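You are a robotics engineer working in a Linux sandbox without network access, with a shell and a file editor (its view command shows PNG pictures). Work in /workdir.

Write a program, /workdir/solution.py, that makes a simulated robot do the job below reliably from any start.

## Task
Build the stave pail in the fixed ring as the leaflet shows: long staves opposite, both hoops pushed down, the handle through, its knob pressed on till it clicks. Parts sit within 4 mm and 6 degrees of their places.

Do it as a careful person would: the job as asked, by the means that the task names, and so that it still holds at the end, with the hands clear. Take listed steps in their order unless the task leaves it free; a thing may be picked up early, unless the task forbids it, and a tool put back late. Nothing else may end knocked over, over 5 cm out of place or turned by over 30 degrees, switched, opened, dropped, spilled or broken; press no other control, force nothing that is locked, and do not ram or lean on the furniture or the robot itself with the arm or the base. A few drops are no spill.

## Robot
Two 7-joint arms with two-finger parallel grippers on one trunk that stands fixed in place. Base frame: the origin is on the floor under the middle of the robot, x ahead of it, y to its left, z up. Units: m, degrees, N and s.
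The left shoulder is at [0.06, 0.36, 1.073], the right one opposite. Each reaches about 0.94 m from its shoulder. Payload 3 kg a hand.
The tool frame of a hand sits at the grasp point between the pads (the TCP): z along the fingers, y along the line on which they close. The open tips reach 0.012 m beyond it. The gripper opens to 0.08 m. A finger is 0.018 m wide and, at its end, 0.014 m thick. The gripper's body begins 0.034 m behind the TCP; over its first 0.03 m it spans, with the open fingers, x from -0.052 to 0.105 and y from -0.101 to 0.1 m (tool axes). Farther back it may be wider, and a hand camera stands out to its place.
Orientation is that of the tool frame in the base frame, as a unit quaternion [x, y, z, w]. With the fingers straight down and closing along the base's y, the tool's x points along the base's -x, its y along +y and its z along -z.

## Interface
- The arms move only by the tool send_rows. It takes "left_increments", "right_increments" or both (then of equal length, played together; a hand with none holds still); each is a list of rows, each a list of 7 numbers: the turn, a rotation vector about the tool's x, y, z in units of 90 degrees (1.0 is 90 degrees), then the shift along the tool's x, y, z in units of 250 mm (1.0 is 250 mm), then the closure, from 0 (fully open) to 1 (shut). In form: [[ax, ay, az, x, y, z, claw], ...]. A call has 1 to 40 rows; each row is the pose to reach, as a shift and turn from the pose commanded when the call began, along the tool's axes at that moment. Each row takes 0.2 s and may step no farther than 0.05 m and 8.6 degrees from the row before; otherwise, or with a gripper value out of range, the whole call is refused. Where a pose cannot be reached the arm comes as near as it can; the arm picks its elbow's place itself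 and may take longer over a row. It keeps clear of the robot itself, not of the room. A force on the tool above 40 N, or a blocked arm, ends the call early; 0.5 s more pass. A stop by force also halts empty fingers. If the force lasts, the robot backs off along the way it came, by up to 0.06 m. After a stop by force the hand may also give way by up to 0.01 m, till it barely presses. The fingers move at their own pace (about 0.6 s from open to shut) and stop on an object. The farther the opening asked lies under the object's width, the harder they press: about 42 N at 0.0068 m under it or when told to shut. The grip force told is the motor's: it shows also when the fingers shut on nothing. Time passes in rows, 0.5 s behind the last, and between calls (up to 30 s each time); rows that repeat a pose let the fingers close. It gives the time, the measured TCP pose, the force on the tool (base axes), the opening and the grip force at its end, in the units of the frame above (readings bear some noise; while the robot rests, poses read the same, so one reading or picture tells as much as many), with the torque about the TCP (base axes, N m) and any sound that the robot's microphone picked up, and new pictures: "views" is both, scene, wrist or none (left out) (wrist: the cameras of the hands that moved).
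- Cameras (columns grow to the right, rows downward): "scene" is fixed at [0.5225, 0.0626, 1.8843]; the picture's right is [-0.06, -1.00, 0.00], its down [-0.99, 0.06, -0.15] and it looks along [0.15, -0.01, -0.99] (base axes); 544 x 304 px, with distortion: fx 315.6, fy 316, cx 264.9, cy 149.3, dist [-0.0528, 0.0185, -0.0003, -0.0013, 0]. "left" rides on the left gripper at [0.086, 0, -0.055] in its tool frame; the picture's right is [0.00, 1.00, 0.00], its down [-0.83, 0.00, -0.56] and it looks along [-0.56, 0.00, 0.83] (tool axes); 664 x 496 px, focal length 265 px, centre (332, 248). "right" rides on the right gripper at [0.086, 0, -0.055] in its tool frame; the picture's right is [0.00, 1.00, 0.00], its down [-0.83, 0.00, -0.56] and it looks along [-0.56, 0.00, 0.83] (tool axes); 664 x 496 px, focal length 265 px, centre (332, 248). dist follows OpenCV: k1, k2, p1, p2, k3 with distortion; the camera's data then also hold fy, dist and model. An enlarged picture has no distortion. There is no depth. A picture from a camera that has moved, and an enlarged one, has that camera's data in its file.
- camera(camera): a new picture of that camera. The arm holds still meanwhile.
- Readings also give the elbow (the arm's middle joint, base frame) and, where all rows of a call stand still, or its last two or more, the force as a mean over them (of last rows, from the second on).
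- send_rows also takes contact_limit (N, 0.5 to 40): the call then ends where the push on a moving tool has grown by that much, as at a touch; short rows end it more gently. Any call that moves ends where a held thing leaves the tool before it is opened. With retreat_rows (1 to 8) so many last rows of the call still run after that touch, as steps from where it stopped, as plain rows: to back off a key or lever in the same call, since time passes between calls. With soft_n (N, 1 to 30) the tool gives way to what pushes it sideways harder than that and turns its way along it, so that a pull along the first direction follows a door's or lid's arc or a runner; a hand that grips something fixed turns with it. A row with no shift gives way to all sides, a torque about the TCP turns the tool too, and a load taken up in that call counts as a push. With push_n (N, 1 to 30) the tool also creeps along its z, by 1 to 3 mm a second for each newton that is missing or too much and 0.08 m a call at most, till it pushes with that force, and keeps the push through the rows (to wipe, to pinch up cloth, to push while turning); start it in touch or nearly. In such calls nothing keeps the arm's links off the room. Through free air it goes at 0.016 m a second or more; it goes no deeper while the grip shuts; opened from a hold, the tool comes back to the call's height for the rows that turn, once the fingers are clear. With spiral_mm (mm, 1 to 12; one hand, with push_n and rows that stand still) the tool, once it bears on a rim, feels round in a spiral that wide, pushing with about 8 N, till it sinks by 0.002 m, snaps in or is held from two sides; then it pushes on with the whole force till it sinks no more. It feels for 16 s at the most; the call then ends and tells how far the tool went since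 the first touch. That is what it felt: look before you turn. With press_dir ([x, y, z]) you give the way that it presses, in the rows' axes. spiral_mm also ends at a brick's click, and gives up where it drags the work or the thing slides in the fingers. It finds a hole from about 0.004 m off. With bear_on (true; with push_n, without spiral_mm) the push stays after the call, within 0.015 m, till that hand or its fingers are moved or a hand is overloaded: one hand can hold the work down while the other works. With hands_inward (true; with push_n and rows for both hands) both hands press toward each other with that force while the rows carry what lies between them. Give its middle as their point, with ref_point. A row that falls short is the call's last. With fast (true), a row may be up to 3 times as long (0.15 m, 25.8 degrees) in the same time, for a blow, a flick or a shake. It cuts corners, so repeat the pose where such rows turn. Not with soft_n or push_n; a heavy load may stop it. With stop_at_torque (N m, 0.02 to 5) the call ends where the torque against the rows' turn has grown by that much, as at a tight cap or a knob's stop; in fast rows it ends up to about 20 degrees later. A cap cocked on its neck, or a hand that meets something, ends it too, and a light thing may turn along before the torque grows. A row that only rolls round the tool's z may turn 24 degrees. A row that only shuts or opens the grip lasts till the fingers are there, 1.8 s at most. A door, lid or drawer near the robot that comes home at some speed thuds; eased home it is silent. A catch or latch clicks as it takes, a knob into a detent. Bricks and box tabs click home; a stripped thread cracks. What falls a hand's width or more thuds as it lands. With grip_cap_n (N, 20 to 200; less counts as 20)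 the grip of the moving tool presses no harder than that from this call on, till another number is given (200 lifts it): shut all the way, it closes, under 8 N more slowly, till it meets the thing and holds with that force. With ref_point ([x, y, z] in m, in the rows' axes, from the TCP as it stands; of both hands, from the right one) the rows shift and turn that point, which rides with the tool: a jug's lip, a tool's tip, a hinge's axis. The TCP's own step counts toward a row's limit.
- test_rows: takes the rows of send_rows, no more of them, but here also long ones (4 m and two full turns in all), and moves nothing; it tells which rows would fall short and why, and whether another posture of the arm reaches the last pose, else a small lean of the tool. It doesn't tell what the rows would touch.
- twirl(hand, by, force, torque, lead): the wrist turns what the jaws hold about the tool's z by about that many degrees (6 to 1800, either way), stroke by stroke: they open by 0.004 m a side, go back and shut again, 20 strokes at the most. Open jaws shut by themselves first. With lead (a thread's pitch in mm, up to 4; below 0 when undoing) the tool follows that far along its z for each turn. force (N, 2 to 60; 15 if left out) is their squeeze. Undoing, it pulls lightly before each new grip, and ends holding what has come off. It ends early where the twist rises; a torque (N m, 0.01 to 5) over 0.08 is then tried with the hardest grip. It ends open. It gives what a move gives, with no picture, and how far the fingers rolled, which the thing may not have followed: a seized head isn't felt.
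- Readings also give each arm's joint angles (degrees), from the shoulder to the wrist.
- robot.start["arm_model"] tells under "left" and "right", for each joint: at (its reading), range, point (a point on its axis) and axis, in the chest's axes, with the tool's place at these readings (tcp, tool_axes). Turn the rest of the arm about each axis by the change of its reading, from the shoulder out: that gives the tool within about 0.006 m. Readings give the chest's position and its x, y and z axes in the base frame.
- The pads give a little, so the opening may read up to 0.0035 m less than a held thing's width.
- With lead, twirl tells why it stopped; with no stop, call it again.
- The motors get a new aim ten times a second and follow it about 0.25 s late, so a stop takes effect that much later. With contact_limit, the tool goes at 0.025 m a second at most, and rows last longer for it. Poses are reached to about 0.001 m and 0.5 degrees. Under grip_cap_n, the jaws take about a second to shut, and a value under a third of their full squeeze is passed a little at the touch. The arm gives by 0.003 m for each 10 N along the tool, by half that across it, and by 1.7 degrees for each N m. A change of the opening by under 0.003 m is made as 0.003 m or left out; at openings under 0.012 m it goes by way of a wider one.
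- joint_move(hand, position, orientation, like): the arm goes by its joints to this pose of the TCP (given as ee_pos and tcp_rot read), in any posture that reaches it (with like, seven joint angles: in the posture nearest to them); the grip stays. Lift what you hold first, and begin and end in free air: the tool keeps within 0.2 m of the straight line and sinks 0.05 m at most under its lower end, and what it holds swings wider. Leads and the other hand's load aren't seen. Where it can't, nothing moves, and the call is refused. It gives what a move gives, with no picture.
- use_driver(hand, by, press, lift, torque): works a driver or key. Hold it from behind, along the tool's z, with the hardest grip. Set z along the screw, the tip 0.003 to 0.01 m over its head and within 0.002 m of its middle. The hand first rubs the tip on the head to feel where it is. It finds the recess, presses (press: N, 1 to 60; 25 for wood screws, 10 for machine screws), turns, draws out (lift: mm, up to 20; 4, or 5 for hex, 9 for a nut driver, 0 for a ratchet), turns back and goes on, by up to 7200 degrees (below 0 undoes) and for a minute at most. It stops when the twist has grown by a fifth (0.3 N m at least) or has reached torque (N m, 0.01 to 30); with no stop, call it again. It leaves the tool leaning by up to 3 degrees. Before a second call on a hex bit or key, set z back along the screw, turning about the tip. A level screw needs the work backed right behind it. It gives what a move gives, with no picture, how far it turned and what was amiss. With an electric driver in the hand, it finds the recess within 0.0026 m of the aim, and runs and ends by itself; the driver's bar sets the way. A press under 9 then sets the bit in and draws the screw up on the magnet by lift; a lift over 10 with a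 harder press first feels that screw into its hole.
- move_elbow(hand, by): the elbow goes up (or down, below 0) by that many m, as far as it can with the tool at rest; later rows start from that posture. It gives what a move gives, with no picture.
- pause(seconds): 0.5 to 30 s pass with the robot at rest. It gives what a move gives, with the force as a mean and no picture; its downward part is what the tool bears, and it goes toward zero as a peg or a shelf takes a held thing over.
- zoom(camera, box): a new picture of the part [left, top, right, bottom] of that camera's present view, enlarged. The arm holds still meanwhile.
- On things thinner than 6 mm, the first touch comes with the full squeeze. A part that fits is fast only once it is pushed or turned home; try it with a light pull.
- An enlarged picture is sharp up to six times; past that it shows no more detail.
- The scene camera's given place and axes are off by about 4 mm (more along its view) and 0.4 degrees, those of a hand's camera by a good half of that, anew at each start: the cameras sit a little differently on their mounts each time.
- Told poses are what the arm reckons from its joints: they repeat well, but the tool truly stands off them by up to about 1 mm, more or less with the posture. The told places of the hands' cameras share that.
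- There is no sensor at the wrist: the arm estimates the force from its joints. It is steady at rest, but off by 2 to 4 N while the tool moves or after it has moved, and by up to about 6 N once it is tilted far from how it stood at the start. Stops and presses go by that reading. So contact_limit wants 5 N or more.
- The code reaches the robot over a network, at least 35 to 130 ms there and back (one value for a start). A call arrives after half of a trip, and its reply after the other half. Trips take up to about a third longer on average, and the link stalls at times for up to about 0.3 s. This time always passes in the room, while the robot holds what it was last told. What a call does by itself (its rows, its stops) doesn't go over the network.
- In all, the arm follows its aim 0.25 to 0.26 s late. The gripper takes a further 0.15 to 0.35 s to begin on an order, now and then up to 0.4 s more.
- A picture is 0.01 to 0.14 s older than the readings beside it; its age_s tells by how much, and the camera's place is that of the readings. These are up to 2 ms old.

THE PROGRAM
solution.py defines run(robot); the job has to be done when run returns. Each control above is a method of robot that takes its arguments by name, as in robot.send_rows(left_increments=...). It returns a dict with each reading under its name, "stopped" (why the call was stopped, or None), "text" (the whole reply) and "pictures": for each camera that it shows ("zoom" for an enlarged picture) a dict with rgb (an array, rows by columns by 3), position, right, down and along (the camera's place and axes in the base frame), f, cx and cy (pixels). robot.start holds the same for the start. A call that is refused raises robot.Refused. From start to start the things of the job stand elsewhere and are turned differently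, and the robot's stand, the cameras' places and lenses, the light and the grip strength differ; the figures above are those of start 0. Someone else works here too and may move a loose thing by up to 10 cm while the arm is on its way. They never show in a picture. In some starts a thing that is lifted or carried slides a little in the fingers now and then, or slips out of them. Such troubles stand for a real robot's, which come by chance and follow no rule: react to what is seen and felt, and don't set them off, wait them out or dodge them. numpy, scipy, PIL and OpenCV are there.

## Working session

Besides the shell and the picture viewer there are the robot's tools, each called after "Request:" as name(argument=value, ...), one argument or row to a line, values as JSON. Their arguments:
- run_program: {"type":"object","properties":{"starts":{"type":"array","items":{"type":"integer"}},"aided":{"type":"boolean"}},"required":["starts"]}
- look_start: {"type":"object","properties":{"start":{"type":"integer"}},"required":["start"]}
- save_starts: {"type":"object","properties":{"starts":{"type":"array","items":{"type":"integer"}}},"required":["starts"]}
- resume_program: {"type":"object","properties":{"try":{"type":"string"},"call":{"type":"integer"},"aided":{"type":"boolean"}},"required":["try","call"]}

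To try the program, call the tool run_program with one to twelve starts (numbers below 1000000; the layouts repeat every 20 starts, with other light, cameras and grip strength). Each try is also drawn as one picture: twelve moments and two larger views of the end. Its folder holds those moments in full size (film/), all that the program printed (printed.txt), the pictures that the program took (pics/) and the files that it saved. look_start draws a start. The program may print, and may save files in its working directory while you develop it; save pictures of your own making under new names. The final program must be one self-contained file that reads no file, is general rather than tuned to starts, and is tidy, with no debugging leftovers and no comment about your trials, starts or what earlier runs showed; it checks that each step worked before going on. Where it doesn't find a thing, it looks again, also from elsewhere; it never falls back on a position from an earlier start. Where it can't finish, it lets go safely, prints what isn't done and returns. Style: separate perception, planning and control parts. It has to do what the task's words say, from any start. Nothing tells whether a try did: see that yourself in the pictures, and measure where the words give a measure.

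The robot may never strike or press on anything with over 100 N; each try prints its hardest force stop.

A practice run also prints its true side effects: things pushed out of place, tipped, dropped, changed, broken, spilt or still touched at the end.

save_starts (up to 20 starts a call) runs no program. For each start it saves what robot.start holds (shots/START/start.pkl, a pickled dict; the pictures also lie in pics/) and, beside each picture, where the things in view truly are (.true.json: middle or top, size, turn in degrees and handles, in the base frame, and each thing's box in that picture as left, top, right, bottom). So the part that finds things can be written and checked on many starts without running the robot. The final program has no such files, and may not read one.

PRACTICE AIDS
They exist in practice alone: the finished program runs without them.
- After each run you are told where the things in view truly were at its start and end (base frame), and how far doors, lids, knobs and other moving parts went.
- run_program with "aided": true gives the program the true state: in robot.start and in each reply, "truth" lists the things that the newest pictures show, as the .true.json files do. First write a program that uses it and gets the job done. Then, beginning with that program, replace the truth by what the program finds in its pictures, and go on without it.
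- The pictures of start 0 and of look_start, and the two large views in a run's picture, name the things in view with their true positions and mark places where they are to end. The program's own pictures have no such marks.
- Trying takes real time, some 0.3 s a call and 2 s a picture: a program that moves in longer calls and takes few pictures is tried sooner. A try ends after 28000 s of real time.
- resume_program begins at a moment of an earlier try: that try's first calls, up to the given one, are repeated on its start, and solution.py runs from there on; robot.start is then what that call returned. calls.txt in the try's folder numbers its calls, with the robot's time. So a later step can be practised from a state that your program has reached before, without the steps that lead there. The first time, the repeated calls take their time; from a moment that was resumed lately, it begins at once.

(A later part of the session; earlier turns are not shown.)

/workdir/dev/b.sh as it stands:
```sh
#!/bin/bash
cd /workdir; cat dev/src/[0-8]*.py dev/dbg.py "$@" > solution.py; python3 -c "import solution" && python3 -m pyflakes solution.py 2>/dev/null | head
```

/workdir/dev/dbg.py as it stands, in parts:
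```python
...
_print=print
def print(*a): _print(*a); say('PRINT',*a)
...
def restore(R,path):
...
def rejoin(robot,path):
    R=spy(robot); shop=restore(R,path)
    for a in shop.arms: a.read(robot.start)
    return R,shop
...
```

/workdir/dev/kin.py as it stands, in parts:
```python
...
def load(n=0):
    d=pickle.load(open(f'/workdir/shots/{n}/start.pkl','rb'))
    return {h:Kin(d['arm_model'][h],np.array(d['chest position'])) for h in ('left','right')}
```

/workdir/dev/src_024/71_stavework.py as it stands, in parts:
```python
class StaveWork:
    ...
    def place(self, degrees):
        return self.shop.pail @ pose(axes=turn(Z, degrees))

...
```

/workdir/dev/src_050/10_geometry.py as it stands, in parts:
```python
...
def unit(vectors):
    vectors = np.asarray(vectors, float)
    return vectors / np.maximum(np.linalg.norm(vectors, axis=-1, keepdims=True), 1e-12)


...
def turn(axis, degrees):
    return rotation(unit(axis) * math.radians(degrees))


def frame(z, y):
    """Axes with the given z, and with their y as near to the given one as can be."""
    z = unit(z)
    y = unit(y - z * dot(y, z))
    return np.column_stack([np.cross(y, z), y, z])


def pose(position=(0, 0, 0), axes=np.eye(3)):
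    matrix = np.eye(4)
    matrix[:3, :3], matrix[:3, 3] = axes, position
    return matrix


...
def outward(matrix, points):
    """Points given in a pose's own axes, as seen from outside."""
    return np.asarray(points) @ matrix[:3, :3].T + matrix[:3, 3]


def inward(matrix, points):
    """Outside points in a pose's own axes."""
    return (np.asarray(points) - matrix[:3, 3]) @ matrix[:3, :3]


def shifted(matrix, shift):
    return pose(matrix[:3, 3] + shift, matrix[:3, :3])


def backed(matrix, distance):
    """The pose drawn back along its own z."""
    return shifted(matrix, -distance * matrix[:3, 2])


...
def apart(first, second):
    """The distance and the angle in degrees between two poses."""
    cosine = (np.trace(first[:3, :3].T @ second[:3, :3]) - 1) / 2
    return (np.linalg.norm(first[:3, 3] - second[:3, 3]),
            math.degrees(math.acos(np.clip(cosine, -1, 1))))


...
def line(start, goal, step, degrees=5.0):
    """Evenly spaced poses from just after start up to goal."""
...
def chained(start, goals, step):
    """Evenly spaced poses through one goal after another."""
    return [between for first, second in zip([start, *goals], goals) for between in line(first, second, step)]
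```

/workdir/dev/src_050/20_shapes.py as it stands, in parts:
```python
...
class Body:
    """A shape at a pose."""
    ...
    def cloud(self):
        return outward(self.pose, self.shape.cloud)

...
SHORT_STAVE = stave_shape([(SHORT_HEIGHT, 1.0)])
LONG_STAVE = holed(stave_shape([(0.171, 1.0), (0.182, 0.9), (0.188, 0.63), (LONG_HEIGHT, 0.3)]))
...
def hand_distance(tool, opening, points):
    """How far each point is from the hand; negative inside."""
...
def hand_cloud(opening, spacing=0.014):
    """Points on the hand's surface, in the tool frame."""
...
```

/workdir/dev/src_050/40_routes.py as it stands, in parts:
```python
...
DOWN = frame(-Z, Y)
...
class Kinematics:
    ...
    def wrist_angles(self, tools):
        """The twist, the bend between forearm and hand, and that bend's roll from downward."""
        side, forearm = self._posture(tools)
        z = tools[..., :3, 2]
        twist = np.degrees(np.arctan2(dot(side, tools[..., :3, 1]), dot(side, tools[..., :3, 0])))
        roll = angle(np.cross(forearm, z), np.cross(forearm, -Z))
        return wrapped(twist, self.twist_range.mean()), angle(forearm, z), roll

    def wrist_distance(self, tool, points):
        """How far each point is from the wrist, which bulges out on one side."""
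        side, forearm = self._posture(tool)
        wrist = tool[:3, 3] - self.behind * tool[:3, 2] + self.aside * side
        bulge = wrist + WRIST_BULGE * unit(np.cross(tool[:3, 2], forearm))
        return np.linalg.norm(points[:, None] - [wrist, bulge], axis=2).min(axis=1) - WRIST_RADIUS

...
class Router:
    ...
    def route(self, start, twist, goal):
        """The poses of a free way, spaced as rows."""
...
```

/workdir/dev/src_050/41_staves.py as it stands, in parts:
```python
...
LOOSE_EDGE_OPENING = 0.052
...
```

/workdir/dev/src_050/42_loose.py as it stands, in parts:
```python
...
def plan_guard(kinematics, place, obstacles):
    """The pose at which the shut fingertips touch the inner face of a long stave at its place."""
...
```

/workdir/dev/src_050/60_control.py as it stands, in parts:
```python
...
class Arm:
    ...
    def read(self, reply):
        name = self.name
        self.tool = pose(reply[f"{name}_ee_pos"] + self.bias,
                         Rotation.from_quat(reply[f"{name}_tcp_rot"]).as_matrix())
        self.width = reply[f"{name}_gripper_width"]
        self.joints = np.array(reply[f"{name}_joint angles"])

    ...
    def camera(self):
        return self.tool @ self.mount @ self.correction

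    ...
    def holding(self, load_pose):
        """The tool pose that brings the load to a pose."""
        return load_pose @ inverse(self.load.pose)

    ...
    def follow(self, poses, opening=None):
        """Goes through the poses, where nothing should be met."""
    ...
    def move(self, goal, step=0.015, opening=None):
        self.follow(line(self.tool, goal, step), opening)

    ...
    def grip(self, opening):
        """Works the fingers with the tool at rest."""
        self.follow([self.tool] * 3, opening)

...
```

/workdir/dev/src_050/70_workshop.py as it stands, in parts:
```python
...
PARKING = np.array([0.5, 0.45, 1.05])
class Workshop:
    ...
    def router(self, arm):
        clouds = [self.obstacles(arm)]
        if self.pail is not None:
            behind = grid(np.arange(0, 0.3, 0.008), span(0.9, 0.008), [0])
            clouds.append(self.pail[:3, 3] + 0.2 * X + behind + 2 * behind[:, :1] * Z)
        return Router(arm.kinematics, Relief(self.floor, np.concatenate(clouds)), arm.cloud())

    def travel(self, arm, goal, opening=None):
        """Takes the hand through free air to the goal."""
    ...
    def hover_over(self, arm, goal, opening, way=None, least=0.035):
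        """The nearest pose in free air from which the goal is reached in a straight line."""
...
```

```bash
cd /workdir; cat > dev/off.py <<'E'
exec(open('/workdir/dev/lib.py').read())
import os
os.makedirs('/tmp/off',exist_ok=True); os.chdir('/tmp/off'); exec(open('/workdir/dev/dbg.py').read()); os.chdir('/workdir'); print=_print
np.set_printoptions(precision=3)
class NoRobot:
    Refused=KeyError
def offshop(run,tag): return restore(NoRobot(),f'/workdir/runs/{run}/state_{tag}.pkl')
def logof(run): return pickle.load(open(f'/workdir/runs/{run}/log.pkl','rb'))
def B(x): return Body(G[x[0]],x[1])
E
cat > dev/t2.py <<'E'
exec(open('/workdir/dev/off.py').read())
shop=offshop('051_start32',0); L=logof('051_start32'); H=[e for e in L if e['fn']=='refind_held' and e['args'][1][0]=='LONG_STAVE']
P=shop.pail; first=Body(LONG_STAVE,P@pose(axes=turn(Z,-90))); place=P@pose(axes=turn(Z,90)); shop.racked=[b for b in shop.racked if b.shape is SHORT_STAVE]; shop.seated=[first]
arm,g=shop.left,shop.right; arm.load=Body(LONG_STAVE,H[-1]['out']); arm.tool=arm.holding(place); arm.opening=0; arm.width=.044
g.tool=pose(PARKING*[1,-1,1],DOWN); g.opening=g.width=0
t=plan_guard(g.kinematics,place,np.concatenate([outward(arm.tool,hand_cloud(LOOSE_EDGE_OPENING)),first.cloud])); al=shifted(t,-.009*place[:3,0])
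h=shop.hover_over(g,al,0.); print(apart(h,al))
r=shop.router(g).route(g.tool,g.kinematics.wrist_angles(g.tool)[0],h)+line(h,al,.005)
for p in r[-30:]:
    d=hand_distance(p,0,first.cloud); print(p[:3,3],'%.1f wrist %.1f'%(d.min()*1e3,g.kinematics.wrist_distance(p,first.cloud).min()*1e3),inward(p,first.cloud[d.argmin()]),np.array(g.kinematics.wrist_angles(p)).round())
E
python3 dev/t2.py
```

```text
(np.float64(0.03500000000000001), 0.0)
[ 0.518 -0.417  1.045] 458.7 wrist 593.2 [-0.296  0.427  0.133] [13. 55.  3.]
[ 0.535 -0.384  1.039] 428.4 wrist 567.6 [-0.297  0.373  0.148] [15. 52.  6.]
[ 0.553 -0.351  1.034] 398.9 wrist 541.3 [-0.291  0.32   0.159] [17. 50.  9.]
[ 0.571 -0.318  1.029] 370.2 wrist 514.3 [-0.281  0.269  0.167] [19. 47. 12.]
[ 0.589 -0.285  1.023] 342.4 wrist 486.6 [-0.266  0.222  0.171] [22. 45. 15.]
[ 0.606 -0.252  1.018] 315.4 wrist 458.4 [-0.246  0.177  0.171] [25. 42. 19.]
[ 0.624 -0.219  1.012] 289.3 wrist 429.7 [-0.223  0.136  0.168] [28. 39. 22.]
[ 0.642 -0.186  1.007] 255.0 wrist 400.6 [-0.197  0.1    0.161] [32. 37. 25.]
[ 0.66  -0.153  1.002] 218.4 wrist 371.3 [-0.168  0.068  0.151] [35. 35. 29.]
[ 0.677 -0.12   0.996] 182.1 wrist 341.8 [-0.138  0.04   0.138] [39. 33. 32.]
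[ 0.695 -0.088  0.991] 146.6 wrist 312.3 [-0.106  0.018  0.122] [43. 31. 36.]
[ 0.713 -0.055  0.986] 111.4 wrist 283.0 [-0.074 -0.001  0.102] [47. 30. 39.]
[ 0.731 -0.022  0.98 ] 75.5 wrist 253.9 [-0.048 -0.018  0.077] [50. 29. 42.]
[0.748 0.011 0.975] 42.5 wrist 225.1 [-0.018 -0.028  0.051] [53. 28. 44.]
[0.766 0.044 0.97 ] 22.1 wrist 196.8 [ 0.012 -0.029  0.028] [56. 28. 46.]
[0.784 0.077 0.964] 25.5 wrist 166.7 [ 0.029 -0.036  0.   ] [58. 28. 47.]
[0.801 0.11  0.959] 21.0 wrist 130.7 [ 0.068 -0.029 -0.036] [59. 29. 46.]
[0.803 0.113 0.956] 18.2 wrist 126.4 [ 0.068 -0.029 -0.04 ] [59. 29. 45.]
[0.805 0.116 0.953] 16.1 wrist 122.1 [ 0.069 -0.028 -0.043] [58. 29. 45.]
[0.806 0.118 0.95 ] 14.5 wrist 117.9 [ 0.071 -0.028 -0.046] [58. 29. 44.]
[0.808 0.121 0.946] 13.3 wrist 113.6 [ 0.076 -0.027 -0.046] [57. 29. 44.]
[0.809 0.124 0.943] 12.0 wrist 109.3 [ 0.073 -0.026 -0.047] [57. 30. 43.]
[0.811 0.126 0.94 ] 11.1 wrist 105.0 [ 0.071 -0.025 -0.05 ] [56. 30. 43.]
[0.812 0.129 0.937] 11.1 wrist 100.6 [ 0.071 -0.025 -0.054] [56. 30. 42.]
[0.814 0.132 0.934] 11.1 wrist 96.2 [ 0.071 -0.025 -0.059] [55. 31. 41.]
```

```bash
cd /workdir; cat > dev/m3.py <<'E'
def snap(R):
    r=R.camera(camera='scene'); return [(t['centre'],t['tilt']) for t in r['truth'] if 'long' in t['name'] and t['centre'][1]<.1]
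def run(robot):
    R,shop=rejoin(robot,'/workdir/runs/051_start32/state_0.pkl'); g=shop.right; shop.left.opening=0
    P=shop.pail; first=Body(LONG_STAVE,P@pose(axes=turn(Z,-90))); shop.racked=[b for b in shop.racked if b.shape is SHORT_STAVE]; shop.seated=[first]
    z=unit([0.353,0.613,-0.707]); x=unit([-0.353,-0.613,-0.707]); al=pose([0.814,0.132,0.934],frame(z,np.cross(z,x))); y=al[:3,1]
    far=shifted(backed(al,.012),.014*y); shop.travel(g,backed(far,.035),0.0); _print('hover',snap(R)); g.move(far,.005)
    for k in range(14):
        g.move(shifted(far,-.0015*k*y)); d=hand_distance(g.tool,0,first.cloud); r=R.camera(camera='right')
        s=[(t['centre'],t['tilt']) for t in r['truth'] if 'long' in t['name'] and t['centre'][1]<.1] or snap(R)
        _print('%.1f'%(d.min()*1e3),inward(g.tool,first.cloud[d.argmin()])*1e3,s)
        if s and s[0][1]>1: break
E
dev/b.sh dev/m3.py
```

```text
(no output)
```

Request:
resume_program(
  try="051_start32",
  call=167,
  aided=true,
)

```text
start 32: the program ran to its end; ended at 276 s after 9 calls; force stops 0; side effects: pail stave5 is still touched; picture: runs/058_start32/film.png
truly, at the start (base frame, m): long stave middle [0.854, -0.263, 0.843], turned -180.0 degrees; short stave middle [0.785, -0.18, 0.81], turned -180.0 degrees; short stave middle [0.785, -0.097, 0.81], turned -180.0 degrees; short stave middle [0.717, -0.263, 0.81], turned -180.0 degrees; short stave middle [0.717, -0.18, 0.81], turned -180.0 degrees; long stave middle [0.854, -0.097, 0.843], turned -180.0 degrees; short stave middle [0.717, -0.097, 0.81], turned -180.0 degrees; short stave middle [0.649, -0.263, 0.81], turned -180.0 degrees; short stave middle [0.649, -0.18, 0.81], turned -180.0 degrees; short stave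 middle [0.649, -0.097, 0.81], turned -180.0 degrees; broad hoop middle [0.895, 0.377, 0.749], turned -80.0 degrees; narrow hoop middle [0.683, 0.435, 0.746], turned -88.0 degrees; pail handle middle [0.644, 0.134, 0.758], turned 0.0 degrees; handle knob middle [0.636, 0.015, 0.75], turned 14.0 degrees; pail bottom middle [0.81, 0.1, 0.761], turned -90.0 degrees
truly, at the end (base frame, m): long stave middle [0.809, 0.042, 0.849], turned -90.0 degrees; short stave middle [0.785, -0.18, 0.81], turned -180.0 degrees; short stave middle [0.785, -0.097, 0.81], turned -180.0 degrees; short stave middle [0.717, -0.263, 0.81], turned -180.0 degrees; short stave middle [0.717, -0.18, 0.81], turned -180.0 degrees; long stave middle [0.81, 0.173, 0.851], turned 90.0 degrees; short stave middle [0.717, -0.097, 0.81], turned -180.0 degrees; short stave middle [0.649, -0.263, 0.81], turned -180.0 degrees; short stave middle [0.649, -0.18, 0.81], turned -180.0 degrees; short stave middle [0.649, -0.097, 0.81], turned -180.0 degrees; broad hoop middle [0.895, 0.377, 0.749], turned -80.0 degrees; narrow hoop middle [0.683, 0.435, 0.746], turned -88.0 degrees; pail handle middle [0.644, 0.134, 0.758], turned 0.0 degrees; handle knob middle [0.636, 0.015, 0.75], turned 14.0 degrees; pail bottom middle [0.81, 0.1, 0.761], turned -90.0 degrees; leaflet middle [1.114, 0.221, 0.873], turned -88.0 degrees
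hover [([0.809, 0.042, 0.849], 9)]
23.8 [ 49.2 -59.8 -49.9] [([0.809, 0.042, 0.849], 9)]
```

```bash
cd /workdir; cat > dev/m3.py <<'E'
def snap(R):
    r=R.camera(camera='scene'); return [(t['centre'],t['tilt']) for t in r['truth'] if ('long' in t['name'] or 'bottom' in t['name'])]
def run(robot):
    R,shop=rejoin(robot,'/workdir/runs/051_start32/state_0.pkl'); g=shop.right; shop.left.opening=0
    for k in range(3): _print(snap(R),R.pause(seconds=2)['left_wrist_force'])
    P=shop.pail; first=Body(LONG_STAVE,P@pose(axes=turn(Z,-90))); shop.racked=[b for b in shop.racked if b.shape is SHORT_STAVE]; shop.seated=[first]
    z=unit([0.353,0.613,-0.707]); x=unit([-0.353,-0.613,-0.707]); al=pose([0.814,0.132,0.934],frame(z,np.cross(z,x))); g.grip(0.)
    r=shop.router(g).route(g.tool,g.twist,backed(al,.035)); g.follow(r[:-7])
    for p in chained(g.tool,r[-7:]+[al],.02):
        g.follow([p]); s=snap(R); d=hand_distance(g.tool,0,first.cloud); _print('%.1f'%(d.min()*1e3),inward(g.tool,first.cloud[d.argmin()])*1e3,s[:1])
        if s and s[0][1]>1: break
E
dev/b.sh dev/m3.py
```

```text
(no output)
```

Request:
resume_program(
  try="051_start32",
  call=167,
  aided=true,
)

```text
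start 32: the program ran to its end; ended at 278 s after 10 calls; force stops 0; side effects: pail stave5 is still touched; picture: runs/059_start32/film.png
truly, at the start (base frame, m): long stave middle [0.854, -0.263, 0.843], turned -180.0 degrees; short stave middle [0.785, -0.18, 0.81], turned -180.0 degrees; short stave middle [0.785, -0.097, 0.81], turned -180.0 degrees; short stave middle [0.717, -0.263, 0.81], turned -180.0 degrees; short stave middle [0.717, -0.18, 0.81], turned -180.0 degrees; long stave middle [0.854, -0.097, 0.843], turned -180.0 degrees; short stave middle [0.717, -0.097, 0.81], turned -180.0 degrees; short stave middle [0.649, -0.263, 0.81], turned -180.0 degrees; short stave middle [0.649, -0.18, 0.81], turned -180.0 degrees; short stave middle [0.649, -0.097, 0.81], turned -180.0 degrees; broad hoop middle [0.895, 0.377, 0.749], turned -80.0 degrees; narrow hoop middle [0.683, 0.435, 0.746], turned -88.0 degrees; pail handle middle [0.644, 0.134, 0.758], turned 0.0 degrees; handle knob middle [0.636, 0.015, 0.75], turned 14.0 degrees; pail bottom middle [0.81, 0.1, 0.761], turned -90.0 degrees
truly, at the end (base frame, m): long stave middle [0.809, 0.041, 0.85], turned -90.0 degrees; short stave middle [0.785, -0.18, 0.81], turned -180.0 degrees; short stave middle [0.785, -0.097, 0.81], turned -180.0 degrees; short stave middle [0.717, -0.263, 0.81], turned -180.0 degrees; short stave middle [0.717, -0.18, 0.81], turned -180.0 degrees; long stave middle [0.81, 0.172, 0.851], turned 90.0 degrees; short stave middle [0.717, -0.097, 0.81], turned -180.0 degrees; short stave middle [0.649, -0.263, 0.81], turned -180.0 degrees; short stave middle [0.649, -0.18, 0.81], turned -180.0 degrees; short stave middle [0.649, -0.097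, 0.81], turned -180.0 degrees; broad hoop middle [0.895, 0.377, 0.749], turned -80.0 degrees; narrow hoop middle [0.683, 0.435, 0.746], turned -88.0 degrees; pail handle middle [0.644, 0.134, 0.758], turned 0.0 degrees; handle knob middle [0.636, 0.015, 0.75], turned 14.0 degrees; pail bottom middle [0.81, 0.1, 0.761], turned -90.0 degrees; leaflet middle [1.114, 0.221, 0.873], turned -88.0 degrees
[([0.809, 0.028, 0.85], 0), ([0.81, 0.172, 0.851], 0), ([0.81, 0.1, 0.761], 0)] [0.7, -0.3, -0.5]
[([0.809, 0.028, 0.85], 0), ([0.81, 0.172, 0.851], 0), ([0.81, 0.1, 0.761], 0)] [0.6, -0.2, -0.4]
[([0.809, 0.028, 0.85], 0), ([0.81, 0.172, 0.851], 0), ([0.81, 0.1, 0.761], 0)] [0.5, -0.3, -0.4]
164.7 [-122.7   29.9  130. ] [([0.809, 0.041, 0.85], 9)]
```

```bash
cd /workdir; grep -B7 -A4 "10 mm high" runs/051_start31/dbg.txt | cut -c1-170; sed -n '/step 6/,/step 7/p' runs/051_start36/dbg.txt | cut -c1-130; for n in 31 32 36; do grep -c "held HAN" runs/051_start$n/dbg.txt; grep -c both runs/051_start$n/dbg.txt; grep "held KNO" runs/051_start$n/dbg.txt | cut -c1-150; done
```

```text
[92] ######## step 1 standing the staves in the ring
[92] === seat -90
[98] racked lean -0.2 sway 0.0 foot [ 0.   1.  -0.2] sup 0.76 vs truth [ 0.8 -0.7 -0.5] tilt 0/0.2
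[102] held LON shift [ 0.6  0.1 -0.2] turn [-0.3 -0.3 -0.3] sup 0.76 vs truth [ 0.3 -0.5 -0.5] tilt 0/0.3
[107] held LON shift [-3.8  0.8  2.7] turn [-1.3  0.8 -1.6] sup 0.70 vs truth [ 0.   1.7 -0.3] tilt 1/1.0
[109] held LON shift [ 0.8 -0.5 -0.3] turn [-1.7 -0.3 -1.9] sup 0.75 vs truth [0.1 0.6 0.2] tilt 1/0.7
[113]     STOP stopped in row 10 (right hand): the force on the tool changed by as mu [1.8, -0.4, -0.9] [-2.4, 3.2, 1.0]
[113] PRINT The stave stands 10 mm high; trying again
[115] held LON shift [ 0.9 -0.5 -0.5] turn [-1.8 -0.1 -2.3] sup 0.84 vs truth [ 0.1  0.1 -0.3] tilt 0/0.1
[146]    -> l-91 r71 z0 t0
[146] === seat 90
[154] racked lean 0.1 sway -0.0 foot [-0.  -0.1  0.1] sup 0.79 vs truth [0.2 0.  0. ] tilt 0/0.1
[863] ######## step 6 pressing the knob on
[868] footprints KNOB [(632, -27, 750), (646, 74, 751), (640, 182, 751)]
[875] resting KNOB [631.4 -27.1 750.7] sup 0.82 vs truth [-0.5  0.   0.4] tilt 0/0.5
[881] resting KNOB [631.6 -27.  750.9] sup 0.83 vs truth [-0.4  0.1  0.6] tilt 0/0.1
[885] held KNO shift [-0.2  0.9  0.4] turn [ 0.1 -0.6 -0.1] sup 0.85 vs truth [-0.6 -0.6 -0.4] tilt 0/0.4
[894] held KNO shift [ 0.6 -0.4 -0.1] turn [-0.2  1.3 -0. ] sup 0.81 vs truth [ 0.2 -0.6  1.5] tilt 90/91.3
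[894] reg r [-0.2 -0.3  0.2] 0.79
[899] held KNO shift [-0.   0.4  0. ] turn [ 0.   0.1 -0.1] sup 0.76 vs truth [ 0.1 -0.8  1.5] tilt 90/90.4
[899] reg r [-0.   0.1  0.1] 0.80
[903]    both [811.2 188.5 921.1] [809.4  -4.1 919.3] [ 0.1  0.1 -0.3] [0.5 0.2 7.2]
[904]    both [811.2 188.5 921.1] [808.5  -2.6 919. ] [ 0.2  0.3 -0.2] [-0.6  0.1  6.2]
[905]    both [811.2 188.4 921.1] [809.   -1.1 918.8] [ 0.2  0.1 -0.2] [-0.8 -0.8  5.6]
[906]    both [811.2 188.5 921. ] [809.3   0.9 920. ] [-0.1  0.1 -0.5] [-0.8  0.3  4.9]
[907]    both [811.1 189.1 921. ] [809.4   1.5 919.5] [-0.1  0.5 -0.6] [-0.1 -0.7  6.8]
[908]    both [811.  189.4 921. ] [809.3   2.2 919.5] [-0.4  2.2 -0.7] [ 1.1 -2.8  8.1]
[909]    both [811.3 189.  921.4] [809.7   2.2 919.1] [-0.9  5.6 -0.2] [ 0.2 -5.3  6.4]
[910]    both [811.2 187.9 921.4] [809.5   1.  918.9] [-0.7  1.3 -0.7] [0.7 0.3 6.2]
[911] PRINT The knob has not clicked; trying again
[916] held KNO shift [-0.3  0.  -0.5] turn [ 0.2  2.7 -0.1] sup 0.77 vs truth [-0.2 -0.5  1.6] tilt 92/92.7
[916] reg r [-0.1  0.1 -0.2] 0.82
[921] held KNO shift [-0.1  0.2  0.4] turn [-0.1  0.1 -0. ] sup 0.76 vs truth [0.3 0.2 1.8] tilt 90/90.8
[921] reg r [-0.1  0.1 -0.3] 0.77
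[925]    both [811.3 188.2 921.2] [809.6  -4.2 922.1] [-0.8  1.4 -0.1] [-0.8 -0.7  5.2]
[926]    both [811.3 188.2 921.3] [809.9  -2.7 922.4] [-0.8  1.1  0.2] [-0.4 -0.1  4.8]
[927]    both [811.4 188.1 921.4] [808.9  -1.1 922.5] [-0.7  1.4  0.1] [ 0.4 -0.4  6.1]
[928]    both [811.3 188.  921.1] [809.7   1.  921.4] [-0.6  1.3  0.4] [0.9 2.  5.9]
[929]    both [811.4 188.5 921.4] [809.8   1.6 922.4] [-0.7  2.1  0.4] [ 0.1 -0.8  5.9]
[930]    both [811.1 187.3 921.4] [810.    3.3 922.4] [-0.6  1.4  0.4] [-1.4  0.4  5.9]
[931]    both [811.1 187.4 921.5] [809.2   5.  922.5] [-0.7  1.2  0.5] [ 0.4 -0.6  6.4]
[932]    both [811.3 188.7 921.4] [809.8   6.9 922.6] [-0.8  0.9  0.8] [-1.7 -0.2  6.5]
[933]    both [811.3 187.3 921.2] [809.7   7.9 922.6] [-0.6  1.6  0.7] [-2.  -0.8  5.6]
[934]    both [811.  188.6 921.6] [810.1   9.4 922. ] [-0.9  1.5  0.2] [-1.2  0.   6.5]
[935]    both [811.1 188.9 921.6] [810.3   9.9 921.9] [-1.   3.3  0.3] [-0.3 -3.2  7.3]
[936]    both [811.3 188.8 921.8] [810.6   9.7 922.5] [-1.3  5.4  0.3] [-0.5 -7.2  5.7]
[937]    both [811.7 188.5 921.2] [810.8   9.2 922.2] [-1.8  8.2  0.8] [ 0.1 -8.7  6.3]
[938]    both [811.4 188.9 921.5] [810.7   9.8 921.9] [-1.3  9.9  0.2] [-0.1 -9.5  6.2]
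[939]    both [811.5 188.7 921.3] [810.2   9.7 922.2] [-2.2 11.4  0.1] [ -0.2 -10.8   6.4]
[940]    both [811.7 188.2 921.6] [809.9   9.7 921.8] [-2.4 13.2  0.1] [  0.8 -12.5   5.9]
[941]    both [811.8 188.7 921.5] [810.4  10.7 922.2] [-1.8 14.7  0.3] [ -0.1 -14.9   6.2]
[942]    both [811.9 188.3 921.3] [810.5  10.4 922. ] [-2.1 16.2  0.5] [  0.  -16.4   5.9]
[943]    both [811.4 188.6 921.2] [810.1  10.9 922.6] [-1.8 18.3 -0.1] [  0.5 -19.7   5. ]
[944]     heard: snap
[944]    both [811.6 187.8 922. ] [810.5  11.7 922.4] [-2.  20.1 -0.9] [  1.6 -20.9   5.2]
[945]    both [811.7 187.9 920.9] [810.2  11.6 922.1] [-1.9  0.1  0.6] [ 0.4 -0.6  5. ]
[949]    => l-90 r71 z0 t0 | s17 r73 z0 t0 | s-18 r74 z0 t0 | s-162 r74 z0 t0 | s162 r74 z0 t0 | l89 r72 z0 t0 | s53 r74 z0 t0 | s
[949] STATE 6
[949] ######## step 7 checking the staves
13
19
[918] held KNO shift [ 0.3  1.4 -0.2] turn [-0.1  0.5  0.1] sup 0.78 vs truth [-0.4 -1.4  0.4] tilt 0/0.3
[928] held KNO shift [ 0.5 -2.   0.1] turn [ 0.2  0.7 -0.2] sup 0.80 vs truth [ 0.1 -0.3  1.2] tilt 90/90.9
[933] held KNO shift [0.2 0.1 0.3] turn [ 0.1  0.  -0. ] sup 0.77 vs truth [-0.1 -0.5  1.1] tilt 89/90.0
15
18
[907] held KNO shift [ 0.3 -0.2 -0.4] turn [ 0.1  0.4 -0. ] sup 0.88 vs truth [ 0.4 -0.   0.3] tilt 0/0.5
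[916] held KNO shift [ 0.9  1.1 -1.7] turn [0.2 0.5 0. ] sup 0.82 vs truth [ 0.3 -1.7  1. ] tilt 89/90.5
[921] held KNO shift [ 0.4  0.1 -0. ] turn [-0.   0.1  0. ] sup 0.83 vs truth [ 0.5 -1.5  1.1] tilt 89/90.4
17
29
[885] held KNO shift [-0.2  0.9  0.4] turn [ 0.1 -0.6 -0.1] sup 0.85 vs truth [-0.6 -0.6 -0.4] tilt 0/0.4
[894] held KNO shift [ 0.6 -0.4 -0.1] turn [-0.2  1.3 -0. ] sup 0.81 vs truth [ 0.2 -0.6  1.5] tilt 90/91.3
[899] held KNO shift [-0.   0.4  0. ] turn [ 0.   0.1 -0.1] sup 0.76 vs truth [ 0.1 -0.8  1.5] tilt 90/90.4
[916] held KNO shift [-0.3  0.  -0.5] turn [ 0.2  2.7 -0.1] sup 0.77 vs truth [-0.2 -0.5  1.6] tilt 92/92.7
[921] held KNO shift [-0.1  0.2  0.4] turn [-0.1  0.1 -0. ] sup 0.76 vs truth [0.3 0.2 1.8] tilt 90/90.8
```

```bash
cd /workdir; wc -l dev/src/*.py; cat dev/src/00_head.py dev/src/10_geometry.py dev/src/20_shapes.py
```

```text
    30 dev/src/00_head.py
   113 dev/src/10_geometry.py
   245 dev/src/20_shapes.py
   199 dev/src/30_views.py
   284 dev/src/31_finding.py
   220 dev/src/40_routes.py
   165 dev/src/41_staves.py
   156 dev/src/42_loose.py
   146 dev/src/60_control.py
   251 dev/src/70_workshop.py
   244 dev/src/71_stavework.py
    91 dev/src/72_hoopwork.py
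   210 dev/src/73_handlework.py
    30 dev/src/80_run.py
  2384 total
"""Builds the stave pail: ten staves, two hoops, the handle and its knob.

The file has five parts: geometry, the parts' shapes, perception, planning and control.
The job at its end strings them together. Lengths are in metres, forces in newtons,
and a pose is a 4 x 4 matrix.
"""
import contextlib
import itertools
import math
from dataclasses import dataclass

import cv2
import numpy as np
from scipy.optimize import least_squares
from scipy.spatial import ConvexHull
from scipy.spatial.transform import Rotation


class Trouble(Exception):
    """A step did not work out; it may be tried again."""


class NoWay(Trouble):
    """The hand cannot get there."""


class Slipped(Trouble):
    """The held thing has left the fingers."""


# ======================================================================================
# Geometry
# ======================================================================================

X, Y, Z = np.eye(3)


def unit(vectors):
    vectors = np.asarray(vectors, float)
    return vectors / np.maximum(np.linalg.norm(vectors, axis=-1, keepdims=True), 1e-12)


def dot(first, second):
    return np.sum(first * second, axis=-1)


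def rotation(vector):
    """The rotation matrix of a rotation vector in radians."""
    return cv2.Rodrigues(np.array(vector, float))[0]


def turn(axis, degrees):
    return rotation(unit(axis) * math.radians(degrees))


def frame(z, y):
    """Axes with the given z, and with their y as near to the given one as can be."""
    z = unit(z)
    y = unit(y - z * dot(y, z))
    return np.column_stack([np.cross(y, z), y, z])


def pose(position=(0, 0, 0), axes=np.eye(3)):
    matrix = np.eye(4)
    matrix[:3, :3], matrix[:3, 3] = axes, position
    return matrix


def inverse(matrix):
    return pose(-matrix[:3, 3] @ matrix[:3, :3], matrix[:3, :3].T)


def outward(matrix, points):
    """Points given in a pose's own axes, as seen from outside."""
    return np.asarray(points) @ matrix[:3, :3].T + matrix[:3, 3]


def inward(matrix, points):
    """Outside points in a pose's own axes."""
    return (np.asarray(points) - matrix[:3, 3]) @ matrix[:3, :3]


def shifted(matrix, shift):
    return pose(matrix[:3, 3] + shift, matrix[:3, :3])


def backed(matrix, distance):
    """The pose drawn back along its own z."""
    return shifted(matrix, -distance * matrix[:3, 2])


def twisted(matrix, change, pivot=(0, 0, 0)):
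    """The pose shifted by change[:3] and turned by change[3:] about a pivot, in its own axes."""
    axes = rotation(change[3:])
    return matrix @ pose(pivot - axes @ pivot + change[:3], axes)


def apart(first, second):
    """The distance and the angle in degrees between two poses."""
    cosine = (np.trace(first[:3, :3].T @ second[:3, :3]) - 1) / 2
    return (np.linalg.norm(first[:3, 3] - second[:3, 3]),
            math.degrees(math.acos(np.clip(cosine, -1, 1))))


def angle(first, second):
    """The angle in degrees between two directions."""
    return np.degrees(np.arccos(np.clip(dot(unit(first), unit(second)), -1, 1)))


def azimuth(vector):
    return math.degrees(math.atan2(vector[1], vector[0]))


def wrapped(degrees, about=0.0, period=360.0):
    return (degrees - about + period / 2) % period - period / 2 + about


def line(start, goal, step, degrees=5.0):
    """Evenly spaced poses from just after start up to goal."""
    distance, swing = apart(start, goal)
    count = max(1, math.ceil(max(distance / step, swing / degrees)))
    vector = Rotation.from_matrix(start[:3, :3].T @ goal[:3, :3]).as_rotvec()
    return [pose(start[:3, 3] + share * (goal[:3, 3] - start[:3, 3]),
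                 start[:3, :3] @ rotation(share * vector))
            for share in np.arange(1, count + 1) / count]


def grid(*axes):
    """All combinations of the given values, one to a row."""
    return np.stack(np.meshgrid(*axes, indexing="ij"), -1).reshape(-1, len(axes)).astype(float)


def span(reach, step):
    """Values from -reach to reach."""
    count = math.ceil(reach / step - 1e-9)
    return np.arange(-count, count + 1) * step


def chained(start, goals, step):
    """Evenly spaced poses through one goal after another."""
    return [between for first, second in zip([start, *goals], goals) for between in line(first, second, step)]


# ======================================================================================
# Shapes of the parts and of the hand
# ======================================================================================

class Shape:
    """A solid made of convex pieces, each given by its corners.

    Its edges are sampled as `points` with their `tangents` and the `normals` of the two faces
    that meet there. Samples of one edge err together, so the longer it is, the less are their
    `votes`. `cloud` holds points all over the solid's edges, for measuring gaps.
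    """

    def __init__(self, pieces, spacing=0.004):
        hulls = [ConvexHull(corners) for corners in pieces]
        faces = [np.unique(hull.equations.round(7), axis=0) for hull in hulls]
        self.planes = np.tile([0.0, 0.0, 0.0, -1.0], (len(faces), max(map(len, faces)), 1))
        for index, planes in enumerate(faces):
            self.planes[index, :len(planes)] = planes
        owners, points, tangents, normals, votes = map(np.array, zip(*(
            (index, *sample) for index, hull in enumerate(hulls)
            for sample in self._edge_samples(hull, spacing))))
        depths = self._piece_distances(points)
        depths[np.arange(len(points)), owners] = 1.0
        bare = depths.min(axis=1) > 1e-4
        self.points, self.tangents, self.normals = points[bare], tangents[bare], normals[bare]
        self.votes = votes[bare]
        self.sharp = dot(self.normals[:, 0], self.normals[:, 1]) < math.cos(math.radians(30))
        cloud = np.concatenate([*pieces, points])
        self.cloud = cloud[np.unique(np.round(cloud / 0.004), axis=0, return_index=True)[1]]
        self.middle = (cloud.min(axis=0) + cloud.max(axis=0)) / 2
        self.radius = np.linalg.norm(cloud - self.middle, axis=1).max()

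    @staticmethod
    def _edge_samples(hull, spacing):
        for facet, neighbours in enumerate(hull.neighbors):
            for corner, other in enumerate(neighbours):
                normals = hull.equations[[facet, other], :3]
                if other < facet or normals[0] @ normals[1] > 0.9995:
                    continue
                start, end = hull.points[np.delete(hull.simplices[facet], corner)]
                count = max(1, round(np.linalg.norm(end - start) / spacing))
                for share in (np.arange(count) + 0.5) / count:
                    yield start + share * (end - start), unit(end - start), normals, 5 / (4 + count)

    def add_outline(self, points, normal):
        """Adds a closed line that shows on a face, such as the rim of a hole."""
        self.points = np.r_[self.points, points]
        self.tangents = np.r_[self.tangents, unit(np.roll(points, -1, axis=0) - np.roll(points, 1, axis=0))]
        self.normals = np.r_[self.normals, np.tile(normal, (len(points), 2, 1))]
        self.votes = np.r_[self.votes, np.full(len(points), 0.7)]
        self.sharp = np.r_[self.sharp, np.full(len(points), True)]

    def _plane_distances(self, points):
        flat = self.planes.reshape(-1, 4)
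        return (points @ flat[:, :3].T + flat[:, 3]).reshape(len(points), *self.planes.shape[:2])

    def _piece_distances(self, points):
        return self._plane_distances(points).max(axis=2)

    def distance(self, points):
        """How far each point lies outside the solid at least; negative inside."""
        return self._piece_distances(points).min(axis=1)

    def hides(self, eye, points, growth=-2e-4):
        """Which points the solid, grown by so much, hides from the eye."""
        here = self._plane_distances(points) - growth
        there = self._plane_distances(eye[None]) - growth
        crossing = here / np.where(here == there, 1e-12, here - there)
        enters = np.where(here > 0, np.where(there > 0, 2.0, crossing), 0.0).max(axis=2)
        leaves = np.where((here <= 0) & (there > 0), crossing, 1.0).min(axis=2)
        return (enters < leaves).any(axis=1)


@dataclass(eq=False)
class Body:
    """A shape at a pose."""
    shape: Shape
    pose: np.ndarray

    @property
    def middle(self):
        return outward(self.pose, self.shape.middle)

    @property
    def cloud(self):
        return outward(self.pose, self.shape.cloud)

    def distance(self, points):
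        return self.shape.distance(inward(self.pose, points))


def all_but(bodies, *left_out):
    return [body for body in bodies if body not in left_out]


def revolved(profile, degrees):
    """The points of a (radius, height) profile, turned to each of the angles about z."""
    return np.array([[radius * math.cos(a), radius * math.sin(a), height]
                     for a in np.radians(degrees) for radius, height in profile])


def lathed(*profiles, sides=24):
    return Shape([revolved(profile, np.arange(sides) * 360 / sides) for profile in profiles], 0.003)


def annulus(profile, sides=60):
    return Shape([revolved(profile, np.array([k, k + 1]) * 360 / sides) for k in range(sides)], 0.01)


# The pail's frame has its origin on the axis, under the bottom. A stave's own frame is that of
# the pail when the stave stands at azimuth 0, so its x points outward.
STAVE_COUNT = 10
STAVE_SPAN = 360 / STAVE_COUNT
TAPER = math.tan(math.radians(3))
STAVE_UP, STAVE_OUT = unit([-TAPER, 0, 1]), unit([1, 0, TAPER])
SHORT_HEIGHT, LONG_HEIGHT = 0.125, 0.19
HOLE_HEIGHT, HOLE_RADIUS = 0.165, 0.007
LEDGES = (0.028, 0.092)
BOTTOM_THICKNESS, BOTTOM_APOTHEM = 0.012, 0.075
RING_FOOT, RING_TOP, RING_RADIUS = -0.015, 0.016, 0.103
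FOOT = np.array([0.079, 0.0, 0.008])
RACK_FLOOR, RACK_HEIGHT = 0.008, 0.031


def inner_radius(height):
    return 0.06965 - TAPER * height


def outer_radius(height, ledges=len(LEDGES)):
    """The radius of a stave's outer face, above so many of its ledges."""
    return 0.08425 - TAPER * height - 0.00215 * ledges


def mid_wall(height):
    return (inner_radius(height) + outer_radius(height)) / 2


def stave_shape(crown):
    """A stave whose top is given as (height, share of the full width) levels."""
    def section(height, ledges, share=1.0, inner=None):
        inner = inner or inner_radius(height)
        half = (STAVE_SPAN / 2 - 0.2) * share
        side = inner * math.tan(math.radians(half))
        return np.vstack([[[inner, -side, height], [inner, side, height]],
                          revolved([(outer_radius(height, ledges), height)],
                                   np.linspace(-half, half, 5))])

    tongue = [section(h, 0, 0.97, BOTTOM_APOTHEM + 0.0005) for h in (0, BOTTOM_THICKNESS)]
    lower = [section(h, 0) for h in (BOTTOM_THICKNESS, LEDGES[0])]
    middle = [section(h, 1) for h in LEDGES]
    upper = [section(LEDGES[1], 2)] + [section(h, 2, share) for h, share in crown]
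    return Shape([np.vstack(piece) for piece in (tongue, lower, middle, upper)], 0.003)


def holed(stave):
    """The stave with the rims of the handle's hole on both its faces."""
    turns = np.radians(np.arange(0, 360, 18))
    ys, zs = HOLE_RADIUS * np.cos(turns), HOLE_HEIGHT + HOLE_RADIUS * np.sin(turns)
    stave.add_outline(np.column_stack([inner_radius(zs), ys, zs]), -STAVE_OUT)
    stave.add_outline(np.column_stack([np.sqrt(outer_radius(zs) ** 2 - ys ** 2), ys, zs]), STAVE_OUT)
    return stave


def hoop_shape(radius, height, ledge, wall=0.0022):
    """A hoop of this radius at the middle of its wall, with its origin at the lower rim."""
    shape = annulus(list(itertools.product((radius - wall / 2, radius + wall / 2), (0, height))))
    shape.wall_radius, shape.height, shape.ledge = radius, height, ledge
    return shape


def hoop_seat(shape, pail):
    return pail @ pose(shape.ledge * Z)


SHORT_STAVE = stave_shape([(SHORT_HEIGHT, 1.0)])
LONG_STAVE = holed(stave_shape([(0.171, 1.0), (0.182, 0.9), (0.188, 0.63), (LONG_HEIGHT, 0.3)]))
BROAD_HOOP = hoop_shape(0.0824, 0.018, LEDGES[0])
NARROW_HOOP = hoop_shape(0.0769, 0.012, LEDGES[1])
RING = annulus([(0.0848, RING_FOOT), (RING_RADIUS, RING_FOOT), (RING_RADIUS, RING_TOP),
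                (0.0867, RING_TOP), (0.0848, RING_TOP - 0.002)])
BOTTOM = Shape([revolved([(BOTTOM_APOTHEM / math.cos(math.radians(STAVE_SPAN / 2)), height)
                          for height in (0, BOTTOM_THICKNESS)],
                         np.arange(STAVE_COUNT) * STAVE_SPAN)])
RING_DISC = lathed([(RING_RADIUS, RING_FOOT), (RING_RADIUS, RING_TOP)])
RACK = Shape([grid((-0.123, 0.123), (-0.125, 0.125), (0, RACK_HEIGHT))])

# The handle's origin is at its tip, the knob's at the mouth of its hole; z is their axis.
ROD_RADIUS, ROD_LENGTH, HEAD_RADIUS = 0.006, 0.16, 0.011
KNOB_DEPTH, REST_HEIGHT = 0.012, 0.018
KNOB_PROFILE = np.array([(0.0085, 0), (HEAD_RADIUS, 0.003), (HEAD_RADIUS, 0.015), (0.007, 0.02)])
KNOB = lathed(KNOB_PROFILE)
HANDLE = lathed([(0.003, 0), (ROD_RADIUS, 0.003), (ROD_RADIUS, ROD_LENGTH)], KNOB_PROFILE + [0, ROD_LENGTH])
HANDLE.sharp[:] = False

# The hand in its tool frame, as (lowest corner, highest corner) boxes. A finger's boxes count y
# from its pad.
FULL_OPENING, FINGERTIP = 0.08, 0.012
WRIST_RADIUS, WRIST_BULGE = 0.06, 0.075
PALM_BOXES = np.array([
    [(-0.019, -0.102, -0.11), (0.019, 0.102, -0.034)],
    [(-0.026, -0.07, -0.11), (0.026, 0.07, -0.055)],
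    [(-0.032, -0.04, -0.11), (0.032, 0.04, -0.075)],
    [(-0.052, -0.019, -0.085), (-0.02, 0.019, -0.046)],
    [(0.072, -0.014, -0.086), (0.11, 0.014, -0.05)],
    [(0.02, -0.006, -0.1), (0.08, 0.006, -0.068)],
    [(-0.044, -0.044, -0.3), (0.044, 0.044, -0.1)]])
FINGER_BOXES = np.array([
    [(-0.009, 0, -0.008), (0.009, 0.014, FINGERTIP)],
    [(-0.0105, 0, -0.018), (0.0105, 0.02, -0.008)],
    [(-0.011, 0, -0.034), (0.011, 0.026, -0.018)]])


def finger_boxes(opening):
    boxes = FINGER_BOXES + Y * opening / 2
    return np.concatenate([boxes, np.sort(boxes * [1, -1, 1], axis=1)])


def hand_boxes(opening):
    return np.concatenate([PALM_BOXES, finger_boxes(opening)])


def hand_distance(tool, opening, points):
    """How far each point is from the hand; negative inside."""
    boxes = hand_boxes(opening)
    beyond = (np.abs(inward(tool, points)[:, None] - boxes.mean(axis=1))
              - (boxes[:, 1] - boxes[:, 0]) / 2)
    return (np.linalg.norm(np.maximum(beyond, 0), axis=2)
            + np.minimum(beyond.max(axis=2), 0)).min(axis=1)


def hand_cloud(opening, spacing=0.014):
    """Points on the hand's surface, in the tool frame."""
    clouds = []
    for low, high in hand_boxes(opening):
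        points = grid(*(np.linspace(a, b, math.ceil((b - a) / spacing) + 1)
                        for a, b in zip(low, high)))
        clouds.append(points[(np.isclose(points, low) | np.isclose(points, high)).any(axis=1)])
    cloud = np.concatenate(clouds)
    return cloud[hand_distance(np.eye(4), opening, cloud) > -1e-4]


def finger_shape(opening):
    return Shape([grid(*box.T) for box in finger_boxes(opening)], 1.0)
```

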